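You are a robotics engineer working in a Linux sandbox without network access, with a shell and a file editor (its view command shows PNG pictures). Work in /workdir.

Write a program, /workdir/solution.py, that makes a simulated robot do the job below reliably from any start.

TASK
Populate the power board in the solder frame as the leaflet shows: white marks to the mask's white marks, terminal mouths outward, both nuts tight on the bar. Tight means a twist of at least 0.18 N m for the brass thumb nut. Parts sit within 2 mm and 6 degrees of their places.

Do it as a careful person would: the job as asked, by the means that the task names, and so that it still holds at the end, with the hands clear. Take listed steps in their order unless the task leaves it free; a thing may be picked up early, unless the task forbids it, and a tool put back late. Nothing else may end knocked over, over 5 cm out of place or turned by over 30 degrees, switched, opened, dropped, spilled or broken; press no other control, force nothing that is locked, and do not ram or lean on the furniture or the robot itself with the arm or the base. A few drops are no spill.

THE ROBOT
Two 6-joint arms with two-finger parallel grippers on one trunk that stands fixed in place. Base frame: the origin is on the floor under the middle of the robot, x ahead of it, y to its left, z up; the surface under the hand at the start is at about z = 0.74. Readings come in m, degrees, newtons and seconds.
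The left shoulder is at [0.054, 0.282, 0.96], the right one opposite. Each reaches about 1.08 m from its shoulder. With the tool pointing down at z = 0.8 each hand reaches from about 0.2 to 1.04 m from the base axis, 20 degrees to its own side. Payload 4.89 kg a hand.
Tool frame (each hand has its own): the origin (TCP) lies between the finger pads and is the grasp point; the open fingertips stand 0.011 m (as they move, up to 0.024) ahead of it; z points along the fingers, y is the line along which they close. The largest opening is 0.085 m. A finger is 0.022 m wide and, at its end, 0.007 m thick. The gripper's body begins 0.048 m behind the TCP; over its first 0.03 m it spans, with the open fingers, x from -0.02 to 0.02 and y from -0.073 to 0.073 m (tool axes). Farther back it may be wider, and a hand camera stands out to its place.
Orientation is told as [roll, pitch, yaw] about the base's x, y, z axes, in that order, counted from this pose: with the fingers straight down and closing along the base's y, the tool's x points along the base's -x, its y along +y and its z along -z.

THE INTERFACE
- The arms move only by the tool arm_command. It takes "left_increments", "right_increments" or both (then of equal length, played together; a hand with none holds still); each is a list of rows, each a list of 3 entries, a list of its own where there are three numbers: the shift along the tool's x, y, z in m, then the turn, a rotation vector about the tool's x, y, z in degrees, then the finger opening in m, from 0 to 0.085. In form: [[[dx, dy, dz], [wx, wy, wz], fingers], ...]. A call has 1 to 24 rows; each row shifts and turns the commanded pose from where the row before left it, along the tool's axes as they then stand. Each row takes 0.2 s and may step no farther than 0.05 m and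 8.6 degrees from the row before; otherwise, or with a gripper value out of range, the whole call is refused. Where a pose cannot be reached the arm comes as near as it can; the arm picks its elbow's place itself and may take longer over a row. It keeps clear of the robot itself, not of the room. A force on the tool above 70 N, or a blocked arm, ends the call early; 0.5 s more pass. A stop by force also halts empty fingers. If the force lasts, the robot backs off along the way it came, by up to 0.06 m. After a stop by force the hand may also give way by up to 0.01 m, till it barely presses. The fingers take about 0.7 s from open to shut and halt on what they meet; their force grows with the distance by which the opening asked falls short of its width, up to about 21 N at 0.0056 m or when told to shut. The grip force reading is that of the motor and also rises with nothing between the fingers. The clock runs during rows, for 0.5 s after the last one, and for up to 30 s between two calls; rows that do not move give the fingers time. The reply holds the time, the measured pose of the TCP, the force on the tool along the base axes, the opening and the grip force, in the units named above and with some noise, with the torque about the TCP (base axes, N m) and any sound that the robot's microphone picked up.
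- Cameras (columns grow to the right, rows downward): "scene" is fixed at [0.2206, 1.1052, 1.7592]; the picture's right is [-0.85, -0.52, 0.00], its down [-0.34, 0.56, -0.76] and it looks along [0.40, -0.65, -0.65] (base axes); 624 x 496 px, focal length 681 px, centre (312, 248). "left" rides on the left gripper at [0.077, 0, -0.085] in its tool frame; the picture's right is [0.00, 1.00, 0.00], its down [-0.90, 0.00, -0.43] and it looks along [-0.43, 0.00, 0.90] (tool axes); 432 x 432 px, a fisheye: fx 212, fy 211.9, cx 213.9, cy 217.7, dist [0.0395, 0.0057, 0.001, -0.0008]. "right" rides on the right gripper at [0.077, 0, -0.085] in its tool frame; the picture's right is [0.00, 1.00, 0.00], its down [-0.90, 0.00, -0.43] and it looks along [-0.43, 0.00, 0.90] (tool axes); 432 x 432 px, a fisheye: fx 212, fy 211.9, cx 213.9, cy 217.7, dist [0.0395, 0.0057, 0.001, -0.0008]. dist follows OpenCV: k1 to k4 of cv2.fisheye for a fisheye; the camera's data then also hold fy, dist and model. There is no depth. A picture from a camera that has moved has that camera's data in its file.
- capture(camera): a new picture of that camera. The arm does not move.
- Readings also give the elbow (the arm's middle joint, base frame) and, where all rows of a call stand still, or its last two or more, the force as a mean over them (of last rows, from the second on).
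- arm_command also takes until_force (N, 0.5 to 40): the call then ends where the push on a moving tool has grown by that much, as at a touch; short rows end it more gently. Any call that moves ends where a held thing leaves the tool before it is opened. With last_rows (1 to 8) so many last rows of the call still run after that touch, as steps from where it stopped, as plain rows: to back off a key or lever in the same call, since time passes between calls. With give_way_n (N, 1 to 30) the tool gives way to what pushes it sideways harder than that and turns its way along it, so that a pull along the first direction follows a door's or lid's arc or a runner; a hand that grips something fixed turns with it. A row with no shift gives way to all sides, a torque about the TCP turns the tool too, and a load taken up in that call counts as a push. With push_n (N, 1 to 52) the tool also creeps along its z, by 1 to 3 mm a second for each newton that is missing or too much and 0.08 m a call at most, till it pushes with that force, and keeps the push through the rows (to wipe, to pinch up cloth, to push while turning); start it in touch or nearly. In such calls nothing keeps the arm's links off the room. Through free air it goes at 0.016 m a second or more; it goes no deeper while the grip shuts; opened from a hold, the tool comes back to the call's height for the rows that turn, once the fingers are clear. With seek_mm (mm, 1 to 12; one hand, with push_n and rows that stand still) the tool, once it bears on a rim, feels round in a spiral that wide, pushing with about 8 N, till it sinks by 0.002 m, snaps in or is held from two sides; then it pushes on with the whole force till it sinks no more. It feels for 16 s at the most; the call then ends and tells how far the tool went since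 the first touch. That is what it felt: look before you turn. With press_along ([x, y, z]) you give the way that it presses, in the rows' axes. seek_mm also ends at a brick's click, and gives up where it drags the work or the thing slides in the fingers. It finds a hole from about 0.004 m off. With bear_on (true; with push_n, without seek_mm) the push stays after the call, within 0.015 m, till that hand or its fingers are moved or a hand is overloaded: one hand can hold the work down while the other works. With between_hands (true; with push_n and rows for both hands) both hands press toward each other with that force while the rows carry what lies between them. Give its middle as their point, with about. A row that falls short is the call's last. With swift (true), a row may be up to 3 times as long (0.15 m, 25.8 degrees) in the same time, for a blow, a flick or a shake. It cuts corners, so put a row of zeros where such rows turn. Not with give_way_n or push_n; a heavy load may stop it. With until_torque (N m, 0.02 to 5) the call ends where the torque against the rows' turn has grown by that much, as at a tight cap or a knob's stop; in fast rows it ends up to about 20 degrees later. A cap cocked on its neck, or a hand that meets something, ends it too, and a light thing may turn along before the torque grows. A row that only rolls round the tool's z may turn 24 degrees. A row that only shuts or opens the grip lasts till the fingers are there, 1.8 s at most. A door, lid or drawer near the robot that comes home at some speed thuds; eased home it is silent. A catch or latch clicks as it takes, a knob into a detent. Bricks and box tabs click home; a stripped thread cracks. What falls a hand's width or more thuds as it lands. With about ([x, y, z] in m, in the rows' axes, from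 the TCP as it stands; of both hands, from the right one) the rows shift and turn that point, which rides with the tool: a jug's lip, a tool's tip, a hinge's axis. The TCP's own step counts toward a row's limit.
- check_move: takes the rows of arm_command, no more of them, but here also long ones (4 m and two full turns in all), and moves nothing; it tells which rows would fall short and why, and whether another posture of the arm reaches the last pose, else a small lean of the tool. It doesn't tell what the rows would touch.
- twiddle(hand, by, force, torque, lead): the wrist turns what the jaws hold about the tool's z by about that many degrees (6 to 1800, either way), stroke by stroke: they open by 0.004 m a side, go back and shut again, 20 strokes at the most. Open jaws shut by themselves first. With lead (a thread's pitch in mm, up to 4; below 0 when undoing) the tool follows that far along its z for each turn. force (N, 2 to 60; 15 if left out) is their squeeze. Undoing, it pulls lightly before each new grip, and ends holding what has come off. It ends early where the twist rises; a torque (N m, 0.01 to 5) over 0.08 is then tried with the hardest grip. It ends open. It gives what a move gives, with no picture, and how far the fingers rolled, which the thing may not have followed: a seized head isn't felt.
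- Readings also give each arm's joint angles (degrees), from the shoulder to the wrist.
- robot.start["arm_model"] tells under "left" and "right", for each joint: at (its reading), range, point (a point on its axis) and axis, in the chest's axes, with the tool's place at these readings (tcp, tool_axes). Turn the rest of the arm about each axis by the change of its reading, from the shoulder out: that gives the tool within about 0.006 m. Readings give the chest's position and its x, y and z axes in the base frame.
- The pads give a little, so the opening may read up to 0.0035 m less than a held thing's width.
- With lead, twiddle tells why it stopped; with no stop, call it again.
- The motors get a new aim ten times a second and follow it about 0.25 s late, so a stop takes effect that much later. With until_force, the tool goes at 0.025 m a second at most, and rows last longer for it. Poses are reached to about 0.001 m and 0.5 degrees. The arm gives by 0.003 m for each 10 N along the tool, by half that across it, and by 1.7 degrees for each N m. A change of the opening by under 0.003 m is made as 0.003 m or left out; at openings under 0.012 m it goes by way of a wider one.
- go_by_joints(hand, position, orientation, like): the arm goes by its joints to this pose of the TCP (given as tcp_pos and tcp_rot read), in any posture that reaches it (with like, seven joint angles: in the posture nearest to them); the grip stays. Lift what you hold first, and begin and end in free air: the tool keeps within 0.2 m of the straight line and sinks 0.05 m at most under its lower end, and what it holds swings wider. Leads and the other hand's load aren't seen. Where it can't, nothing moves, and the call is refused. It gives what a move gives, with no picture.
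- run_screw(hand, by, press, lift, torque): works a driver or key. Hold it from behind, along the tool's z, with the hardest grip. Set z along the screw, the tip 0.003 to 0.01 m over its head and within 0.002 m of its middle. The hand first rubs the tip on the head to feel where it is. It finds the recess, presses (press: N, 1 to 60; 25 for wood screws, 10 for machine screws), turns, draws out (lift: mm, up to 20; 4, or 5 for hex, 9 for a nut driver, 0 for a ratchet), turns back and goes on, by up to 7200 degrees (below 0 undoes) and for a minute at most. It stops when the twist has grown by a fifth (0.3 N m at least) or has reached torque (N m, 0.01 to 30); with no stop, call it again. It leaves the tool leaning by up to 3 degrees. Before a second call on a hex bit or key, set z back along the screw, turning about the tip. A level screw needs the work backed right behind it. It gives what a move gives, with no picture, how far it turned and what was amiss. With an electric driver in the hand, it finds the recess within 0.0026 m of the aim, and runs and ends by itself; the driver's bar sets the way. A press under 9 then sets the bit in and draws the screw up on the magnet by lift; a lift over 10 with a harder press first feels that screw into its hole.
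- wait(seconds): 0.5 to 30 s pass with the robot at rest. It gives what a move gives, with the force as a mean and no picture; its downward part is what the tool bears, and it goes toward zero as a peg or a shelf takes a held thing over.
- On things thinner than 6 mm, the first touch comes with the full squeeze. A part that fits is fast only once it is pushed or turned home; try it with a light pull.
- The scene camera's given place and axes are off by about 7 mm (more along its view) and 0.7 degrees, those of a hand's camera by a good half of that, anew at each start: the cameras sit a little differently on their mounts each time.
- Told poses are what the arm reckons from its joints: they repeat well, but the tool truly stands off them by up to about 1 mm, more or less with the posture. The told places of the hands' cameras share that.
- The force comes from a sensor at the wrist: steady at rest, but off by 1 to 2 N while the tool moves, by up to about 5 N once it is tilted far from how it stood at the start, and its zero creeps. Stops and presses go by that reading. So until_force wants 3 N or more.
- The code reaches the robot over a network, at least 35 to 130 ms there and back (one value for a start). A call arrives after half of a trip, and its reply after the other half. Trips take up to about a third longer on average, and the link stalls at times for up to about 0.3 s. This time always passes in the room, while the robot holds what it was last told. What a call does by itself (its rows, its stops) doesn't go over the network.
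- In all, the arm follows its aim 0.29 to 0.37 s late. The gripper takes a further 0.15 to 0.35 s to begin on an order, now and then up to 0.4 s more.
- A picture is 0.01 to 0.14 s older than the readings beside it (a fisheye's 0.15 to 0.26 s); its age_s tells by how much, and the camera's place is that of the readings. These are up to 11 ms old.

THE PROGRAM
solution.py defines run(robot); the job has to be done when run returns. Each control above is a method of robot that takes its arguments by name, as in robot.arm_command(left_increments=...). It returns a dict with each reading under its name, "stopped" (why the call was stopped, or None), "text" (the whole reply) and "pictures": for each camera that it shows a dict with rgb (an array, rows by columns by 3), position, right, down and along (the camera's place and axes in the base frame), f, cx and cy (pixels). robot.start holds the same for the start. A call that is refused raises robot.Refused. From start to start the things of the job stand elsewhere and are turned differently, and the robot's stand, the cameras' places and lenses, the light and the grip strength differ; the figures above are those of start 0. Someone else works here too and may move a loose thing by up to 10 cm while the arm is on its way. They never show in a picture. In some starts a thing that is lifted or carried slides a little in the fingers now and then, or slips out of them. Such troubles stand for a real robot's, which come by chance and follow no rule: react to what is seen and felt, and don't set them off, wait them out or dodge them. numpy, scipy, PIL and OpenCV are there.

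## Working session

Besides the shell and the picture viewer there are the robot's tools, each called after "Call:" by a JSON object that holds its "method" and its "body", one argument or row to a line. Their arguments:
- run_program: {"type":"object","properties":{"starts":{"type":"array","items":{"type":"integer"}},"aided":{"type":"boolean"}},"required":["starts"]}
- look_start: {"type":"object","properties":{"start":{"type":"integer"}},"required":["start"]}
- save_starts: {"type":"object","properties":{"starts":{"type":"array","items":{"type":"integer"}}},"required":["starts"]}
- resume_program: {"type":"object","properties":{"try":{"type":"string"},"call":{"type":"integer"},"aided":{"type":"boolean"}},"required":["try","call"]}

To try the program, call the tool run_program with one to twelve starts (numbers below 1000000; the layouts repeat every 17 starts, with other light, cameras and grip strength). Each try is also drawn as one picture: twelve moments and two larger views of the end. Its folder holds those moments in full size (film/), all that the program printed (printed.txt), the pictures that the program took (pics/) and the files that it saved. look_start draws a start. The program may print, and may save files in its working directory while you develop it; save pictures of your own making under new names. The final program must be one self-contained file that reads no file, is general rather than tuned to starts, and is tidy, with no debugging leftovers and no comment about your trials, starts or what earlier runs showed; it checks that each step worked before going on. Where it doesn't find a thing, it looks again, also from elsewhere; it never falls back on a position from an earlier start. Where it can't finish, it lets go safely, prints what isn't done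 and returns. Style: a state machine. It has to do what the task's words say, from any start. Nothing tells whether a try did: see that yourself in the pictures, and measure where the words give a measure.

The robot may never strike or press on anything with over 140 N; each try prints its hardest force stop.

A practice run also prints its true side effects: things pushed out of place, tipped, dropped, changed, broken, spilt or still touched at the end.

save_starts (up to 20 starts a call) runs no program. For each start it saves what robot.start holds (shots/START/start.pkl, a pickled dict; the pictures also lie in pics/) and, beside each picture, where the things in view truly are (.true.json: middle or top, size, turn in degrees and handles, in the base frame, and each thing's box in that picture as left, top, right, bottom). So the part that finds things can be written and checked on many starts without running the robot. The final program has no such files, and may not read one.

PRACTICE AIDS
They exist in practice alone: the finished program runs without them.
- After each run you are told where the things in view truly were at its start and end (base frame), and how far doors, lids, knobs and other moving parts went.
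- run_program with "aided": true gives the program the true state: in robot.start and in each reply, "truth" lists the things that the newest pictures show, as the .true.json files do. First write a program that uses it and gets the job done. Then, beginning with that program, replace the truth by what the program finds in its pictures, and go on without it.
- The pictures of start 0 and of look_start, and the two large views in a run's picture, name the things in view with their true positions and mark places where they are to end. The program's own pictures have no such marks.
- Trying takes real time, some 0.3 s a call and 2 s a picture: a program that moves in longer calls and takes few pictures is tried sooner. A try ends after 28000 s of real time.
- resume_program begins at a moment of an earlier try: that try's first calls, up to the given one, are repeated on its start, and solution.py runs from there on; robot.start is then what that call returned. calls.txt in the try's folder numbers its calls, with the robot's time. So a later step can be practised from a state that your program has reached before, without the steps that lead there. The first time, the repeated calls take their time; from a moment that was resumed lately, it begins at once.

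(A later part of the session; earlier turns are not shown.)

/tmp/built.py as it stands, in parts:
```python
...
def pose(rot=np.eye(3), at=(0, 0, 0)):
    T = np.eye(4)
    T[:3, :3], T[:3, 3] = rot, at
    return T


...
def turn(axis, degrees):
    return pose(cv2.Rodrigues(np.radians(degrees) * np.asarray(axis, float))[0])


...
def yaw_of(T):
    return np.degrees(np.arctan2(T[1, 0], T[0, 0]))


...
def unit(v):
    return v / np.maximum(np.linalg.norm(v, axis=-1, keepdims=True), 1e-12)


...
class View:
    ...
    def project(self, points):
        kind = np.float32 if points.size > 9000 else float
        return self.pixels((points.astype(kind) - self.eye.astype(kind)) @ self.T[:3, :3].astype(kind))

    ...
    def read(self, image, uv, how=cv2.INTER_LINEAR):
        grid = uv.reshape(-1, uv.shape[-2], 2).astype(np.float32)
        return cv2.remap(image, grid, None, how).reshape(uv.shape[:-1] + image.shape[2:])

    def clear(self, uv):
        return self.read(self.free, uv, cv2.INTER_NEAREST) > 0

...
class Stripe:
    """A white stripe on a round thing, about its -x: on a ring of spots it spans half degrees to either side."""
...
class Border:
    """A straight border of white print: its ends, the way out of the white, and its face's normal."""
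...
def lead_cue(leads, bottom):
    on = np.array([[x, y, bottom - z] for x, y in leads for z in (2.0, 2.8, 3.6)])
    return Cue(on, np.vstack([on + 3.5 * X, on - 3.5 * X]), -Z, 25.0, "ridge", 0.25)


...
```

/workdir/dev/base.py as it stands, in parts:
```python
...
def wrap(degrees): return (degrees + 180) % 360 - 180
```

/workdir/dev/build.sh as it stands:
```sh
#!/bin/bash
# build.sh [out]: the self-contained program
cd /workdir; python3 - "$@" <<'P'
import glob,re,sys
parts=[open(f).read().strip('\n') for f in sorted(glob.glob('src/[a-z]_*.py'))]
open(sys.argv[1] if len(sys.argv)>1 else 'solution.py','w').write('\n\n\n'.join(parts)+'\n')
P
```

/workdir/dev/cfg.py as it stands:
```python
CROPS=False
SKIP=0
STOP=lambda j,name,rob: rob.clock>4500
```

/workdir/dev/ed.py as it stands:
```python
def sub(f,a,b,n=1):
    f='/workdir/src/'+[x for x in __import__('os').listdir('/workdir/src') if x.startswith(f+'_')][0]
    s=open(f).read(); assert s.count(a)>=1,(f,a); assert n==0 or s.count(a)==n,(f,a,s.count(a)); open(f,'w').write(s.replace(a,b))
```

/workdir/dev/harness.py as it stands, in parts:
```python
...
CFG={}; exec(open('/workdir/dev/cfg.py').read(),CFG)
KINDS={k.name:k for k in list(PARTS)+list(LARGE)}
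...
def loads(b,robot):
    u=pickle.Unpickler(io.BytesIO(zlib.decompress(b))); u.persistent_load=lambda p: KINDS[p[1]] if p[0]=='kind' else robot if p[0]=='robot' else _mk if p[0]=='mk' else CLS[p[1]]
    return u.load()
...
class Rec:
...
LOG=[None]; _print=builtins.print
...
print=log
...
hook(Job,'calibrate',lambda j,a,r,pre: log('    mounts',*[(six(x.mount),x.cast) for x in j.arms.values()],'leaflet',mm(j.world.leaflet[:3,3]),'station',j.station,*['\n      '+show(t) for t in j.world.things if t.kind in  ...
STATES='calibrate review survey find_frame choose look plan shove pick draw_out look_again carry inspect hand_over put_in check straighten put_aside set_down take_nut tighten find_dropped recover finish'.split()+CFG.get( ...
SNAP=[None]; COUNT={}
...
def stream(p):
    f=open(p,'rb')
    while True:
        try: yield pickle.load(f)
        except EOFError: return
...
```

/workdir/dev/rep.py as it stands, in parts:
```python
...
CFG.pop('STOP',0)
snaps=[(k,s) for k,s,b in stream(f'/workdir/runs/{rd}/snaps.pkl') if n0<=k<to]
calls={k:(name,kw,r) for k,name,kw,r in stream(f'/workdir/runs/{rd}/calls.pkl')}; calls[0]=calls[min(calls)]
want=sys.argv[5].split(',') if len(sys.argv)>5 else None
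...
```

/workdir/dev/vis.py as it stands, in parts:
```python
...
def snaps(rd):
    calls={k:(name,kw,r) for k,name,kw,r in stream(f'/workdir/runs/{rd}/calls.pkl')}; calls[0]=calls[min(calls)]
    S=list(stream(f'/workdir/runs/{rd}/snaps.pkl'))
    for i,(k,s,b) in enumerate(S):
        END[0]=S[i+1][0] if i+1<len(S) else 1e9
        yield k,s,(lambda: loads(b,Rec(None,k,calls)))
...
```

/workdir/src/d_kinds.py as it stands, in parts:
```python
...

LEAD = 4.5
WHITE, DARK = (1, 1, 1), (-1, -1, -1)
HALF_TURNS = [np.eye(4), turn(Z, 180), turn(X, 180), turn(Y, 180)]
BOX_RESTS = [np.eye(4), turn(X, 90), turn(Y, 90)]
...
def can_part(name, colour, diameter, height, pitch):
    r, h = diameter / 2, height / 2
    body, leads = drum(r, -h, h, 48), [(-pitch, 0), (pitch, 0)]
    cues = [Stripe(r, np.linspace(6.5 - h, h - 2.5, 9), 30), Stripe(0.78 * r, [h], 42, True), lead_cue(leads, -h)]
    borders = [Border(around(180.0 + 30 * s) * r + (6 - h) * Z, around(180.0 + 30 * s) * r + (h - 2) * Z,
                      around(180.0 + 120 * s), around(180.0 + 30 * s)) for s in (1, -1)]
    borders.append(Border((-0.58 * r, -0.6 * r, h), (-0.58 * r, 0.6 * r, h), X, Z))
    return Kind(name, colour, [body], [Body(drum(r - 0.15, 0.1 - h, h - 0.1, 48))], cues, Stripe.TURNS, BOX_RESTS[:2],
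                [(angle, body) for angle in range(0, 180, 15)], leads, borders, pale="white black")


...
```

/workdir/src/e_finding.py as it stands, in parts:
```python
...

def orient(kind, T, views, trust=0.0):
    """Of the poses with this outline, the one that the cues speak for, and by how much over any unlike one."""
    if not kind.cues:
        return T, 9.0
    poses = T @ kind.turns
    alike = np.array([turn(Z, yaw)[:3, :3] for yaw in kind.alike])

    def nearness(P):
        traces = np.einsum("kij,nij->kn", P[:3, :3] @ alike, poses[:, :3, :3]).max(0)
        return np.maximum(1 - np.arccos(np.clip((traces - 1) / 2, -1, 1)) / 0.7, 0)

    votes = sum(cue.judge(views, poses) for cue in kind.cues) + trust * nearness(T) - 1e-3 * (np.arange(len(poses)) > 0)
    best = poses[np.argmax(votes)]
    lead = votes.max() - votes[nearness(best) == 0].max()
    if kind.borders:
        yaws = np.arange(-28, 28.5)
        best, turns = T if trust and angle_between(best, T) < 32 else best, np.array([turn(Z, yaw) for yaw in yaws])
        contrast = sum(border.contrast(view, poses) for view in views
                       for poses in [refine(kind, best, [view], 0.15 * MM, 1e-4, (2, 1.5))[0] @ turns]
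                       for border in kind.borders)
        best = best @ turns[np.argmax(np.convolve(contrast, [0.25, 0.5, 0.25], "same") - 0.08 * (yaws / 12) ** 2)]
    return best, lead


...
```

View /workdir/v/a.png

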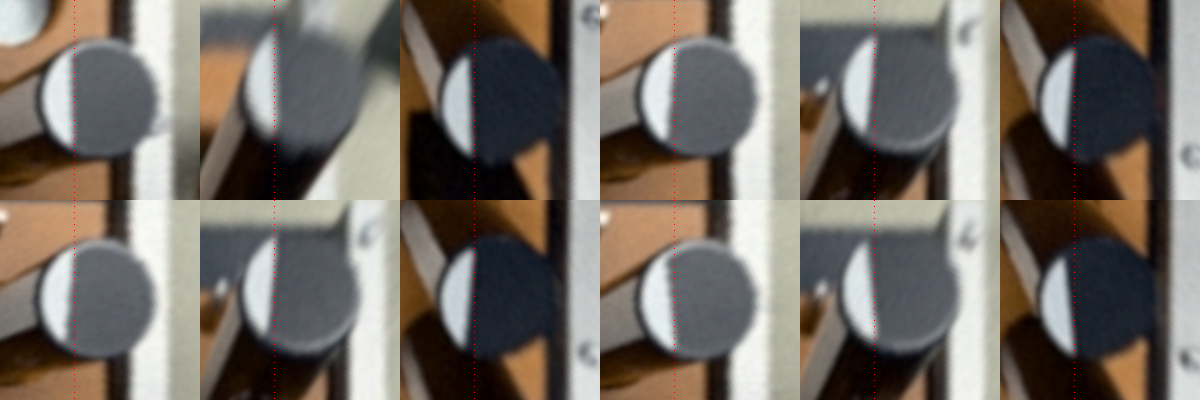

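```bash
cd /workdir && grep -n "orient(\|borders" src/*.py | cut -c1-170; cp -r src /tmp/src_ctx15a; cat > /tmp/e21.py <<'EOF'
exec(open('/workdir/dev/ed.py').read())
sub('d', '''LEAD = 4.5
''','''LEAD = 4.5
MARK = 0.42  # A round part's top is white from this share of its radius outward, on its -x side.
''')
sub('d','Stripe(0.78 * r, [h], 42, True), lead_cue(leads, -h)]','Stripe(0.72 * r, [h], 54, True), lead_cue(leads, -h)]')
sub('d','Border((-0.58 * r, -0.6 * r, h), (-0.58 * r, 0.6 * r, h), X, Z)','Border((-MARK * r, -0.6 * r, h), (-MARK * r, 0.6 * r, h), X, Z)')
sub('e','''def orient(kind, T, views, trust=0.0):''','''def mark_slant(kind, T, views):
    """By how many degrees the straight border of the mark on a round part's top is turned from this pose."""
    across, along = np.linspace(-0.4, 0.5, 46) - MARK, np.linspace(-0.6, 0.6, 25)
    spots = put(T, np.dstack([*np.meshgrid(across * kind.radius, along * kind.radius), np.full((25, 46), kind.top)]))
    total, weights = 0.0, 300.0
    for view in views:
        uv, facing = view.project(spots), unit(view.eye - spots[12, 20]) @ T[:3, 2]
        light = cv2.GaussianBlur(view.read(view.map("light"), uv, cv2.INTER_CUBIC), (0, 0), 1.5, sigmaY=0.5)
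        fall = np.maximum(-np.diff(light), 0)
        rows = view.clear(uv).all(1) & (fall.sum(1) > 30)
        if facing > 0.4 and rows.sum() >= 15:
            peak = np.maximum(fall[rows] - 0.4 * fall[rows].max(1, keepdims=True), 0)
            border = peak @ across[1:] / peak.sum(1)
            line = np.polyfit(along[rows], border, 1)
            weight = facing ** 4 / (np.var(border - np.polyval(line, along[rows])) + 0.005 ** 2)
            total, weights = total - weight * np.degrees(np.arctan(line[0])), weights + weight
    return total / weights


def orient(kind, T, views, trust=0.0):''')
sub('e','''- 0.08 * (yaws / 12) ** 2)]
''','''- 0.08 * (yaws / 12) ** 2)]
        best = best @ turn(Z, mark_slant(kind, best, views))
''')
EOF
python3 /tmp/e21.py; cat > /tmp/y7.py <<'EOF'
exec(open('/workdir/dev/harness.py').read()); LOG[0]=io.StringIO()
import sys
D=[loads(b,None) for p in ('/tmp/ys1.pkl','/tmp/ys2.pkl') for b in stream(p)]
if len(sys.argv)>1: mark_slant=lambda *a:0
E=[];S=[]
for rd,call,kn,T,views,yaw in D:
    kind=KINDS[kn]
    T2,s=orient(kind,T@turn(Z,77),views); E.append(wrap(yaw_of(T2)-yaw)); S.append(s)
    if abs(E[-1])>2.2: _print(rd,call,kn,E[-1],s)
E=np.array(E);_print(E.mean(),E.std(),np.sort(abs(E))[-8:].round(1),np.percentile(S,(0,5,25,50)).round(2))
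EOF
python3 /tmp/y7.py; python3 /tmp/y7.py x; cat dev/base.py
```

```text
src/d_kinds.py:125:    borders: the print that tells a round thing's turn more finely;
src/d_kinds.py:131:                 faces=(), leads=(), borders=(), pale="", alike=(0,), shades=None):
src/d_kinds.py:136:        self.edges, self.borders = edges or [Body(solid) for solid in solids], list(borders)
src/d_kinds.py:158:    borders = [Border(around(180.0 + 30 * s) * r + (6 - h) * Z, around(180.0 + 30 * s) * r + (h - 2) * Z,
src/d_kinds.py:160:    borders.append(Border((-0.58 * r, -0.6 * r, h), (-0.58 * r, 0.6 * r, h), X, Z))
src/d_kinds.py:162:                [(angle, body) for angle in range(0, 180, 15)], leads, borders, pale="white black")
src/e_finding.py:110:def orient(kind, T, views, trust=0.0):
src/e_finding.py:124:    if kind.borders:
src/e_finding.py:129:                       for border in kind.borders)
src/f_world.py:225:        thing.T, thing.sureness = (T, 9.0) if kind is NUT else orient(kind, T, views, trust)
src/f_world.py:262:                thing.T = orient(kind, thing.T, near)[0]
src/f_world.py:303:        thing.T, thing.sureness = orient(kind, T, views_at(thing.at))
src/g_arm.py:236:                self.held.T = orient(kind, self.held.T, views, 0.3 + min(self.held.sureness, 0.6))[0]
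src/h_grips.py:125:    if kind.borders:
src/h_grips.py:146:    if not thing.kind.borders or abs(up[2]) > 0.9:
src/i_job.py:119:        self.world.things = [Thing(FRAME, orient(FRAME, T, close)[0], FINE)]
src/i_job.py:205:            thing.T, thing.doubt = orient(thing.kind, thing.T, views, 0.2)[0], FINE
src/i_job.py:225:                thing.T, thing.sureness = orient(thing.kind, thing.T, world.unhidden(views, thing.at, thing))
src/i_job.py:228:            thing.T = orient(thing.kind, standing, world.unhidden(views, thing.at, thing), 0.3)[0]
src/i_job.py:467:        if HOME < height() < 6 * MM and self.thing.kind.borders:
src/i_job.py:482:        marked = (world.frame.T @ self.goal)[:3, :3] @ (-X if kind.borders else -Y if kind is TERMINAL else 0 * Z)
src/i_job.py:486:            limit = 20 if kind is NUT else 2.8 if kind.borders and self.misses < 3 else 4.5
src/i_job.py:497:        if off and kind.borders and off[0] < 1.8 * MM and off[1] < 30 and self.misses < 6:
045_start130 368 large capacitor 4.648659824664321 1.0049433526813134
041_start55 527 purple capacitor 2.2717779851241744 1.019870694690695
-0.12367436477725105 0.8287922525531897 [1.5 1.6 1.7 1.7 1.8 1.9 2.3 4.6] [0.4  0.75 0.93 1.08]
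045_start130 368 large capacitor 3.091821937040777 1.0049433526813134
045_start131 392 purple capacitor 2.2964264626087925 0.9201284592893509
041_start53 517 purple capacitor -2.2662799592600322 0.7591134765075612
041_start55 527 purple capacitor 6.629011302615936 1.019870694690695
041_start56 175 large capacitor -2.358679644181109 1.2007807612311794
041_start56 217 large capacitor -2.2260193531696757 1.132808773637995
041_start58 539 purple capacitor -3.4441558542349355 1.1194432850953748
041_start62 726 purple capacitor -2.5041445910565585 1.0036553481492227
-0.17649599983875866 1.1772552635415328 [2.2 2.3 2.3 2.4 2.5 3.1 3.4 6.6] [0.4  0.75 0.93 1.08]
import glob, pickle, sys, json, time
for _f in sorted(glob.glob('/workdir/src/[a-y]_*.py')): exec(compile(open(_f).read(), _f, 'exec'))
np.set_printoptions(precision=3,suppress=True,linewidth=170)
def save(p, im): cv2.imwrite(p, np.ascontiguousarray(np.clip(im,0,255).astype(np.uint8)[:, :, ::-1]))
def tile(ims, n):
    ims=[np.clip(i,0,255).astype(np.uint8) for i in ims]
    h=max(i.shape[0] for i in ims); w=max(i.shape[1] for i in ims)
    ims=[np.pad(i,((0,h-i.shape[0]),(0,w-i.shape[1]),(0,0))) for i in ims]
    while len(ims)%n: ims.append(np.zeros_like(ims[0]))
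    return np.vstack([np.hstack(ims[i:i+n]) for i in range(0,len(ims),n)])
def ortho(v,T,w,h,res):
    u,vv=np.meshgrid((np.arange(w)-(w-1)/2)*res,-(np.arange(h)-(h-1)/2)*res)
    return v.read(v.rgb,v.project(put(T,np.stack([u,vv,0*u],-1))),cv2.INTER_CUBIC)
def zoom(v,at,size=0.06,n=300,things=(),marks=(),free=False,text=None):
    """virtual pinhole crop; things = [(T,pieces)]"""
    at=np.array(at,float); a=unit(at-v.eye); up=Z if abs(a[2])<0.97 else X
    ex=unit(np.cross(a,up)); ey=np.cross(a,ex); res=size/n
    u,w=np.meshgrid((np.arange(n)-(n-1)/2)*res,(np.arange(n)-(n-1)/2)*res)
    uv=v.project(at+u[...,None]*ex+w[...,None]*ey); im=v.read(v.rgb,uv,cv2.INTER_CUBIC)
    if free: im[~v.clear(uv)]=im[~v.clear(uv)]*0.7+[0,0,70]
    im=np.clip(im,0,255).astype(np.uint8).copy(); D=np.linalg.norm(at-v.eye)
    def px(P): q=P-v.eye; return np.c_[q@ex,q@ey]/(q@a)[:,None]*D/res+(n-1)/2
    for T,pcs in things:
        for p in pcs:
            for q in px(put(T,p.edges(put(inv(T),v.eye))[0])): cv2.circle(im,(int(q[0]*8),int(q[1]*8)),5,(0,255,0),-1,cv2.LINE_AA,3)
    if len(marks):
        for q in px(np.array(marks)): cv2.circle(im,(int(q[0]*8),int(q[1]*8)),16,(255,0,255),1,cv2.LINE_AA,3)
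    if text: cv2.putText(im,text,(3,12),0,0.4,(255,255,0),1,cv2.LINE_AA)
    return im
def own(c,he,gap=0.085,margin=2):
    v=View(c,he); tool=v.told@inv(pose(LENS_AXES,LENS))
    return v.without([put(tool,p) for p in gripper_pieces(gap)[:11]],margin)
Border.edges=lambda s,eye:(s.points[:16*(unit(eye-s.points[8])@s.normal>.2)],)
def wrap(degrees): return (degrees + 180) % 360 - 180
```

```bash
cd /workdir && nproc && ls runs | grep -E "^04[345]" | tr '\n' ' ' && cat > /tmp/y8.py <<'EOF'
exec(open('/workdir/dev/harness.py').read()); LOG[0]=io.StringIO()
import sys; CFG.pop('STOP')
OLD={}
for f in sorted(glob.glob('/tmp/src_ctx15a/[a-e]_*.py')): exec(compile(open(f).read(),f,'exec'),OLD)
OK={BIG:OLD['BIG'],PURPLE:OLD['PURPLE']}
new=orient; tag=['']
def orient(kind,T,views,trust=0.0):
    r=new(kind,T,views,trust)
    if kind in OK:
        o=OLD['orient'](OK[kind],T,views,trust); d=inv(o[0])@r[0]
        _print(tag[0],kind.name[:3],'n',len(views),'tr %.1f'%trust,'up %.2f'%r[0][2,2],'flip' if d[2,2]<0 else 'same','%.1f'%yaw_of(d),'s %.2f %.2f'%(o[1],r[1]),'inp %.1f'%yaw_of(inv(T)@r[0]),flush=True)
        return o
    return r
for rd in sys.argv[1:]:
    calls={k:(name,kw,r) for k,name,kw,r in stream(f'/workdir/runs/{rd}/calls.pkl')}; calls[0]=calls[min(calls)]
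    for k,s,b in stream(f'/workdir/runs/{rd}/snaps.pkl'):
        if s not in('look','pick','inspect','hand_over','put_in'): continue
        rec=Rec(None,k,calls); j=loads(b,rec)
        if not j.thing or j.thing.kind not in OK: continue
        tag[0]='%s %d %s'%(rd,k,s)
        try: getattr(j,s)()
        except (Stop,Setback) as e: pass
        except Exception as e: _print(tag[0],'EXC',repr(e))
EOF
(timeout 280 python3 /tmp/y8.py 045_start117 045_start119 045_start123 045_start127 > /tmp/o1.txt 2>&1 &
timeout 280 python3 /tmp/y8.py 045_start129 045_start130 045_start131 045_start133 > /tmp/o2.txt 2>&1; wait); cat /tmp/o1.txt /tmp/o2.txt | wc -l; cat /tmp/o1.txt /tmp/o2.txt | awk '$10=="flip" || $11>3 || $11<-3 || $14<$13-0.25 || /EXC/'
```

```text
2
043_start100 043_start101 043_start102 043_start103 043_start104 043_start106 043_start107 043_start108 044_start109 044_start110 044_start111 044_start112 044_start113 044_start114 044_start115 044_start116 045_start117 045_start119 045_start123 045_start127 045_start129 045_start130 045_start131 045_start133 100
045_start117 169 look lar n 4 tr 0.0 up -0.00 same -1.2 s 0.71 0.57 inp 142.8
045_start117 186 hand_over lar n 2 tr 0.9 up 0.85 same -0.0 s 0.49 0.67 inp -4.0
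045_start117 186 hand_over lar n 2 tr 0.9 up 0.86 same -4.4 s 0.39 1.00 inp 2.6
045_start117 200 put_in lar n 1 tr 0.9 up 1.00 same -3.9 s 0.92 1.44 inp -3.9
045_start117 227 look lar n 4 tr 0.0 up 0.00 same -0.5 s 0.57 0.58 inp -0.5
045_start117 244 hand_over lar n 2 tr 0.9 up 0.85 same -3.0 s 1.40 1.31 inp -5.0
045_start117 244 hand_over lar n 2 tr 0.9 up 0.85 same 2.0 s 0.92 0.96 inp -3.0
045_start117 258 put_in lar n 1 tr 0.9 up 1.00 same 2.0 s 1.28 1.17 inp 2.0
045_start117 437 look pur n 4 tr 0.0 up 0.00 same -0.7 s 0.87 0.96 inp -0.3
045_start117 454 hand_over pur n 2 tr 0.9 up 0.79 same -3.4 s 0.83 0.83 inp -0.4
045_start117 454 hand_over pur n 2 tr 0.9 up 0.79 same -1.0 s 0.72 0.85 inp -9.0
045_start117 468 put_in pur n 1 tr 0.9 up 1.00 same 0.0 s 0.97 1.13 inp 0.0
045_start117 496 look pur n 4 tr 0.0 up 0.00 same 0.5 s 0.49 0.49 inp 102.5
045_start117 512 hand_over pur n 2 tr 0.8 up 0.72 same -0.0 s 0.61 0.18 inp -1.0
045_start117 512 hand_over pur n 2 tr 0.8 up 0.72 same -0.0 s 0.65 0.12 inp 7.0
045_start117 527 put_in pur n 1 tr 0.8 up 1.00 same 0.4 s 0.64 0.60 inp 1.4
045_start119 78 look lar n 4 tr 0.0 up 0.16 same -1.0 s 0.54 0.54 inp 0.0
045_start119 146 look lar n 4 tr 0.0 up -0.00 same 0.8 s 0.98 1.19 inp -170.8
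045_start119 168 look lar n 4 tr 0.0 up -0.01 same 0.3 s 0.71 0.93 inp -177.3
045_start119 184 hand_over lar n 2 tr 0.9 up 0.51 same 0.3 s 1.49 1.83 inp 0.3
045_start119 184 hand_over lar n 2 tr 0.9 up 0.55 same 0.5 s 1.47 2.15 inp 0.5
045_start119 198 put_in lar n 1 tr 0.9 up 1.00 same -0.1 s 0.94 1.60 inp -0.1
045_start119 219 look lar n 4 tr 0.0 up -0.00 same -1.5 s 0.56 0.71 inp -161.5
045_start119 242 look lar n 4 tr 0.0 up -0.00 same 0.2 s 0.42 0.42 inp -19.2
045_start119 242 look lar n 6 tr 0.0 up 0.00 same -0.0 s 1.06 1.76 inp -0.0
045_start119 264 hand_over lar n 2 tr 0.9 up 0.60 same -2.1 s 1.18 1.71 inp -1.1
045_start119 264 hand_over lar n 2 tr 0.9 up 0.60 same -0.0 s 1.73 2.40 inp -1.0
045_start119 278 put_in lar n 1 tr 0.9 up 1.00 same -1.0 s 1.27 1.59 inp -1.0
045_start119 430 look pur n 4 tr 0.0 up 0.00 same 1.3 s 0.08 0.42 inp -162.3
045_start119 430 look pur n 6 tr 0.0 up 0.03 same 3.2 s 0.01 0.27 inp 3.2
045_start119 430 look pur n 8 tr 0.0 up 0.03 flip -1.0 s 0.12 0.30 inp 1.0
045_start119 460 look pur n 4 tr 0.0 up -0.00 same 0.7 s 0.48 0.59 inp -170.7
045_start119 477 hand_over pur n 2 tr 0.8 up 0.51 same 3.0 s 0.73 0.78 inp 0.0
045_start119 487 inspect pur n 2 tr 0.8 up 0.39 same 0.0 s 0.99 0.99 inp 3.0
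045_start119 495 hand_over pur n 2 tr 0.8 up 0.42 same 3.8 s 1.02 1.35 inp 2.8
045_start119 495 hand_over pur n 2 tr 0.8 up 0.49 same 0.0 s 0.36 0.59 inp 1.0
045_start119 509 put_in pur n 1 tr 0.8 up 1.00 same 0.0 s 0.45 0.73 inp 0.0
045_start119 522 look pur n 4 tr 0.0 up -0.00 same -0.0 s 0.33 0.33 inp -3.0
045_start119 522 look pur n 6 tr 0.0 up -0.00 same 0.1 s 0.87 1.18 inp 6.1
045_start119 544 hand_over pur n 2 tr 0.9 up 0.36 same -0.0 s 0.95 0.95 inp -0.0
045_start119 544 hand_over pur n 2 tr 0.9 up 0.39 same 0.2 s 1.53 1.26 inp -1.8
045_start119 558 put_in pur n 1 tr 0.9 up 1.00 same 1.4 s 1.39 1.06 inp -0.6
045_start123 93 look pur n 4 tr 0.0 up 0.00 same 1.2 s 0.41 0.71 inp -0.8
045_start123 93 look pur n 6 tr 0.0 up 0.04 same 3.0 s 0.31 0.55 inp 3.0
045_start123 93 look pur n 8 tr 0.0 up 0.06 same 5.5 s 0.26 0.74 inp 3.5
045_start123 117 look pur n 4 tr 0.0 up -0.00 same -0.0 s 0.24 0.24 inp 17.0
045_start123 117 look pur n 6 tr 0.0 up -0.04 same 1.5 s 0.33 0.06 inp 2.5
045_start123 117 look pur n 8 tr 0.0 up -0.03 same 2.2 s 0.40 0.19 inp 1.2
045_start123 179 look lar n 4 tr 0.0 up 0.01 same 0.3 s 0.42 0.42 inp -1.7
045_start123 179 look lar n 6 tr 0.0 up 0.01 same 1.7 s 0.64 0.69 inp -1.3
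045_start123 208 look pur n 4 tr 0.0 up 0.00 same 0.0 s 0.05 0.05 inp 170.0
045_start123 208 look lar n 4 tr 0.0 up -0.03 same 21.3 s 0.86 0.98 inp 103.7
045_start123 225 hand_over lar n 2 tr 0.9 up 0.40 same -8.6 s 0.31 0.39 inp 14.4
045_start123 232 hand_over lar n 2 tr 0.9 up 0.77 same -1.2 s 0.74 0.74 inp 0.8
045_start123 232 hand_over lar n 2 tr 0.9 up 0.77 same 0.0 s 1.14 1.68 inp -3.0
045_start123 246 put_in lar n 1 tr 0.9 up 1.00 same 0.0 s 1.21 1.67 inp 1.0
045_start123 258 look lar n 4 tr 0.0 up 0.00 same 0.8 s 0.23 0.30 inp -47.8
045_start123 258 look lar n 6 tr 0.0 up 0.05 same -0.5 s 0.13 0.71 inp 0.5
045_start123 258 look lar n 8 tr 0.0 up 0.03 same -0.2 s 1.17 1.89 inp 1.8
045_start123 283 hand_over lar n 2 tr 0.9 up 0.71 same -0.0 s 1.23 1.36 inp 2.0
045_start123 283 hand_over lar n 2 tr 0.9 up 0.71 same -0.2 s 1.52 1.03 inp -1.2
045_start123 297 put_in lar n 1 tr 0.9 up 1.00 same -0.2 s 1.49 0.79 inp 0.8
045_start123 479 look pur n 4 tr 0.0 up -0.00 same -0.0 s 0.19 0.19 inp -6.0
045_start129 98 look lar n 4 tr 0.0 up 0.20 same 0.0 s 0.61 0.94 inp 162.0
045_start129 142 look pur n 4 tr 0.0 up 0.00 same -4.5 s 0.10 0.01 inp 36.5
045_start129 142 look pur n 6 tr 0.0 up 0.01 same -3.5 s 0.20 0.18 inp -5.5
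045_start129 142 look pur n 8 tr 0.0 up 0.00 same -3.7 s 0.77 0.85 inp -2.7
045_start129 214 look lar n 4 tr 0.0 up -0.00 same 0.9 s 0.46 0.47 inp 15.1
045_start129 222 look lar n 4 tr 0.0 up 0.00 same -0.0 s 0.98 1.09 inp -171.0
045_start129 240 hand_over lar n 2 tr 0.9 up 0.73 same 0.0 s 0.77 0.77 inp 1.0
045_start129 240 hand_over lar n 2 tr 0.9 up 0.72 same -2.1 s 0.98 1.81 inp -7.1
045_start129 254 put_in lar n 1 tr 0.9 up 1.00 same -1.9 s 1.02 1.65 inp 0.1
045_start129 266 look lar n 4 tr 0.0 up 0.00 same 1.1 s 0.30 0.74 inp -82.1
045_start129 274 look lar n 4 tr 0.0 up 0.00 same 1.3 s 0.58 0.94 inp -82.3
045_start129 314 hand_over lar n 2 tr 0.9 up 0.52 same -1.0 s 1.20 1.94 inp -0.0
045_start129 314 hand_over lar n 2 tr 0.9 up 0.53 same -0.0 s 1.18 1.85 inp -3.0
045_start129 328 put_in lar n 1 tr 0.9 up 1.00 same -1.0 s 1.20 1.67 inp 0.0
045_start129 448 look pur n 4 tr 0.0 up 0.00 same 0.3 s 0.68 0.85 inp -9.3
045_start129 465 hand_over pur n 2 tr 0.9 up 0.80 same 13.8 s 0.93 0.95 inp 7.8
045_start129 465 hand_over pur n 2 tr 0.9 up 0.77 same 12.0 s 1.20 0.87 inp 8.0
045_start129 479 put_in pur n 1 tr 0.9 up 1.00 same 4.0 s 1.29 1.02 inp 15.0
045_start129 506 look pur n 4 tr 0.0 up 0.00 same 0.0 s 0.30 0.32 inp -174.0
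045_start129 506 look pur n 6 tr 0.0 up 0.01 same -1.3 s 0.49 0.95 inp 1.7
045_start129 527 hand_over pur n 2 tr 0.8 up 0.70 same -0.0 s 0.79 0.79 inp -26.0
045_start129 534 hand_over pur n 2 tr 0.8 up 0.68 same 0.0 s 0.61 0.61 inp -2.0
045_start129 534 hand_over pur n 2 tr 0.8 up 0.69 same 1.5 s 0.42 0.39 inp 28.5
045_start129 548 put_in pur n 1 tr 0.8 up 1.00 same 0.5 s 0.80 1.22 inp 1.5
045_start130 214 look lar n 4 tr 0.0 up 0.00 same 4.7 s 0.86 0.86 inp 12.7
045_start130 231 hand_over lar n 2 tr 0.9 up 0.69 same 3.0 s 0.60 0.91 inp 2.0
045_start130 231 hand_over lar n 2 tr 0.9 up 0.70 same 8.0 s 0.86 1.08 inp 1.0
045_start130 247 put_in lar n 1 tr 0.9 up 1.00 same 9.0 s 0.92 1.15 inp 7.0
045_start130 281 look lar n 4 tr 0.0 up 0.00 same -0.1 s 0.52 0.64 inp -46.9
045_start130 297 hand_over lar n 2 tr 0.8 up 0.79 same -0.6 s 1.42 1.65 inp -0.6
045_start130 297 hand_over lar n 2 tr 0.8 up 0.80 same -2.2 s 1.52 1.94 inp -0.2
045_start130 311 put_in lar n 1 tr 0.8 up 1.00 same -9.3 s 1.49 1.87 inp -2.3
045_start130 513 look pur n 4 tr 0.0 up 0.00 same 0.3 s 0.46 0.46 inp -179.7
045_start130 529 hand_over pur n 2 tr 0.8 up 0.71 same -13.0 s 0.76 0.76 inp -12.0
045_start130 529 hand_over pur n 2 tr 0.8 up 0.71 same 5.0 s 0.57 0.80 inp -2.0
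045_start130 543 put_in pur n 1 tr 0.8 up 1.00 same 6.0 s 0.66 0.57 inp 5.0
045_start130 580 look pur n 4 tr 0.0 up -0.00 same 5.0 s 0.48 0.72 inp -179.0
```

```bash
cd /workdir && awk 'length>120{print FILENAME": "FNR}' src/*.py; sh dev/build.sh && head -40 solution.py && wc -l solution.py && python3 -c "
import importlib.util,time
t=time.time(); s=importlib.util.spec_from_file_location('s','/workdir/solution.py'); m=importlib.util.module_from_spec(s); s.loader.exec_module(m); print(m.run, time.time()-t)"; grep -n "open(\|pickle\|truth" solution.py; tail -60 solution.py; cp solution.py /tmp/sol_R4.py; cp -r src /tmp/src_ctx15b; free -m; df -h /workdir | tail -1
```

```text
"""Populates the power board in the solder frame as its leaflet shows, with two arms and their hand cameras.

Things are found by their colours and then by fitting their outlines, and their marks, to close-up pictures.
A state machine (Job) takes each thing of the leaflet's steps along this path:

    choose > look > plan > pick > lift > carry > (hand_over) > put_in > check
    and for a nut:  put_in > take_nut > run_down > tighten > check

The other states clear the way, re-grip, and look again for what has moved, slipped or not gone home.
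"""

import copy
from functools import lru_cache, partial
from itertools import product
from operator import itemgetter

import cv2
import numpy as np
from scipy.spatial import ConvexHull, QhullError
from scipy.spatial.transform import Rotation

# ---------------------------------------------------------------- poses (4 x 4 matrices, metres)

MM = 0.001
X, Y, Z = np.eye(3)


def pose(rot=np.eye(3), at=(0, 0, 0)):
    T = np.eye(4)
    T[:3, :3], T[:3, 3] = rot, at
    return T


def shift(*at):
    return pose(at=np.ravel(at))


def turn(axis, degrees):
    return pose(cv2.Rodrigues(np.radians(degrees) * np.asarray(axis, float))[0])

2797 solution.py
<function run at 0x7f6748f87ec0> 1.2281434535980225
        if twists[-1] >= (TIGHT if self.turns < 9 else TIGHT - 0.06) and twists[-2] > SNUG:
            print(f"The nut holds a twist of {twists[-1]:.2f} N m after {self.turns:.1f} turns.")
            arm.rise()
            return "check"
        self.turn_back()
        return "run_down"

    # ---- when something goes wrong, and the end

    def find_dropped(self):
        """Look below the hand for what has slipped out of it."""
        world, arm, thing = self.world, self.arm, self.thing
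        for each in self.arms.values():
            each.held = None
        self.part_hands()
        arm.rise()
        world.things.remove(thing)
        below = np.r_[thing.at[:2], TABLE]
        views = self.pictures(below, 0.22, 3)
        known = list(world.things)
        if thing.kind in LARGE:
            world.find_large(thing.kind, views, HEIGHTS)
            return "choose"
        world.find_parts(views, below, 0.25)
        if all(other in known or other.kind is not thing.kind for other in world.things):
            world.suspect(thing.kind, views, below, 0.25)
        found = [other for other in world.things if other not in known and other.kind is thing.kind]
        self.thing, self.aside = (found + [thing])[0], False
        return "look_again" if found else "survey"

    def part_hands(self):
        left, right = self.arms.values()
        if apart(left.T, right.T) < 0.2:
            for arm in (left, right):
                if not arm.held:
                    arm.fingers(min(arm.gap + 0.008, WIDEST))
                    arm.back_off(0.08)

    def recover(self):
        """After a move that ended early: get clear, and take up the step again."""
        if self.todo:
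            self.step.tries += 1
        self.part_hands()
        self.arm.rise()
        if self.arm.held:
            return "carry" if self.step.tries < MOST_TRIES else "set_down"
        return "calibrate" if self.station is None else "choose"

    def finish(self):
        """Leave on the table whatever is still in a hand, and take both hands clear."""
        if self.arm.held:
            self.step.tries, self.aside = MOST_TRIES, True
            return "set_down"
        for arm in self.arms.values():
            arm.park()
        return "done"


def run(robot):
    Job(robot).run()
               total        used        free      shared  buff/cache   available
Mem:            3984         386        3221          13         630        3597
Swap:              0           0           0
/dev/vda        252G   13G   69G  16% /
```

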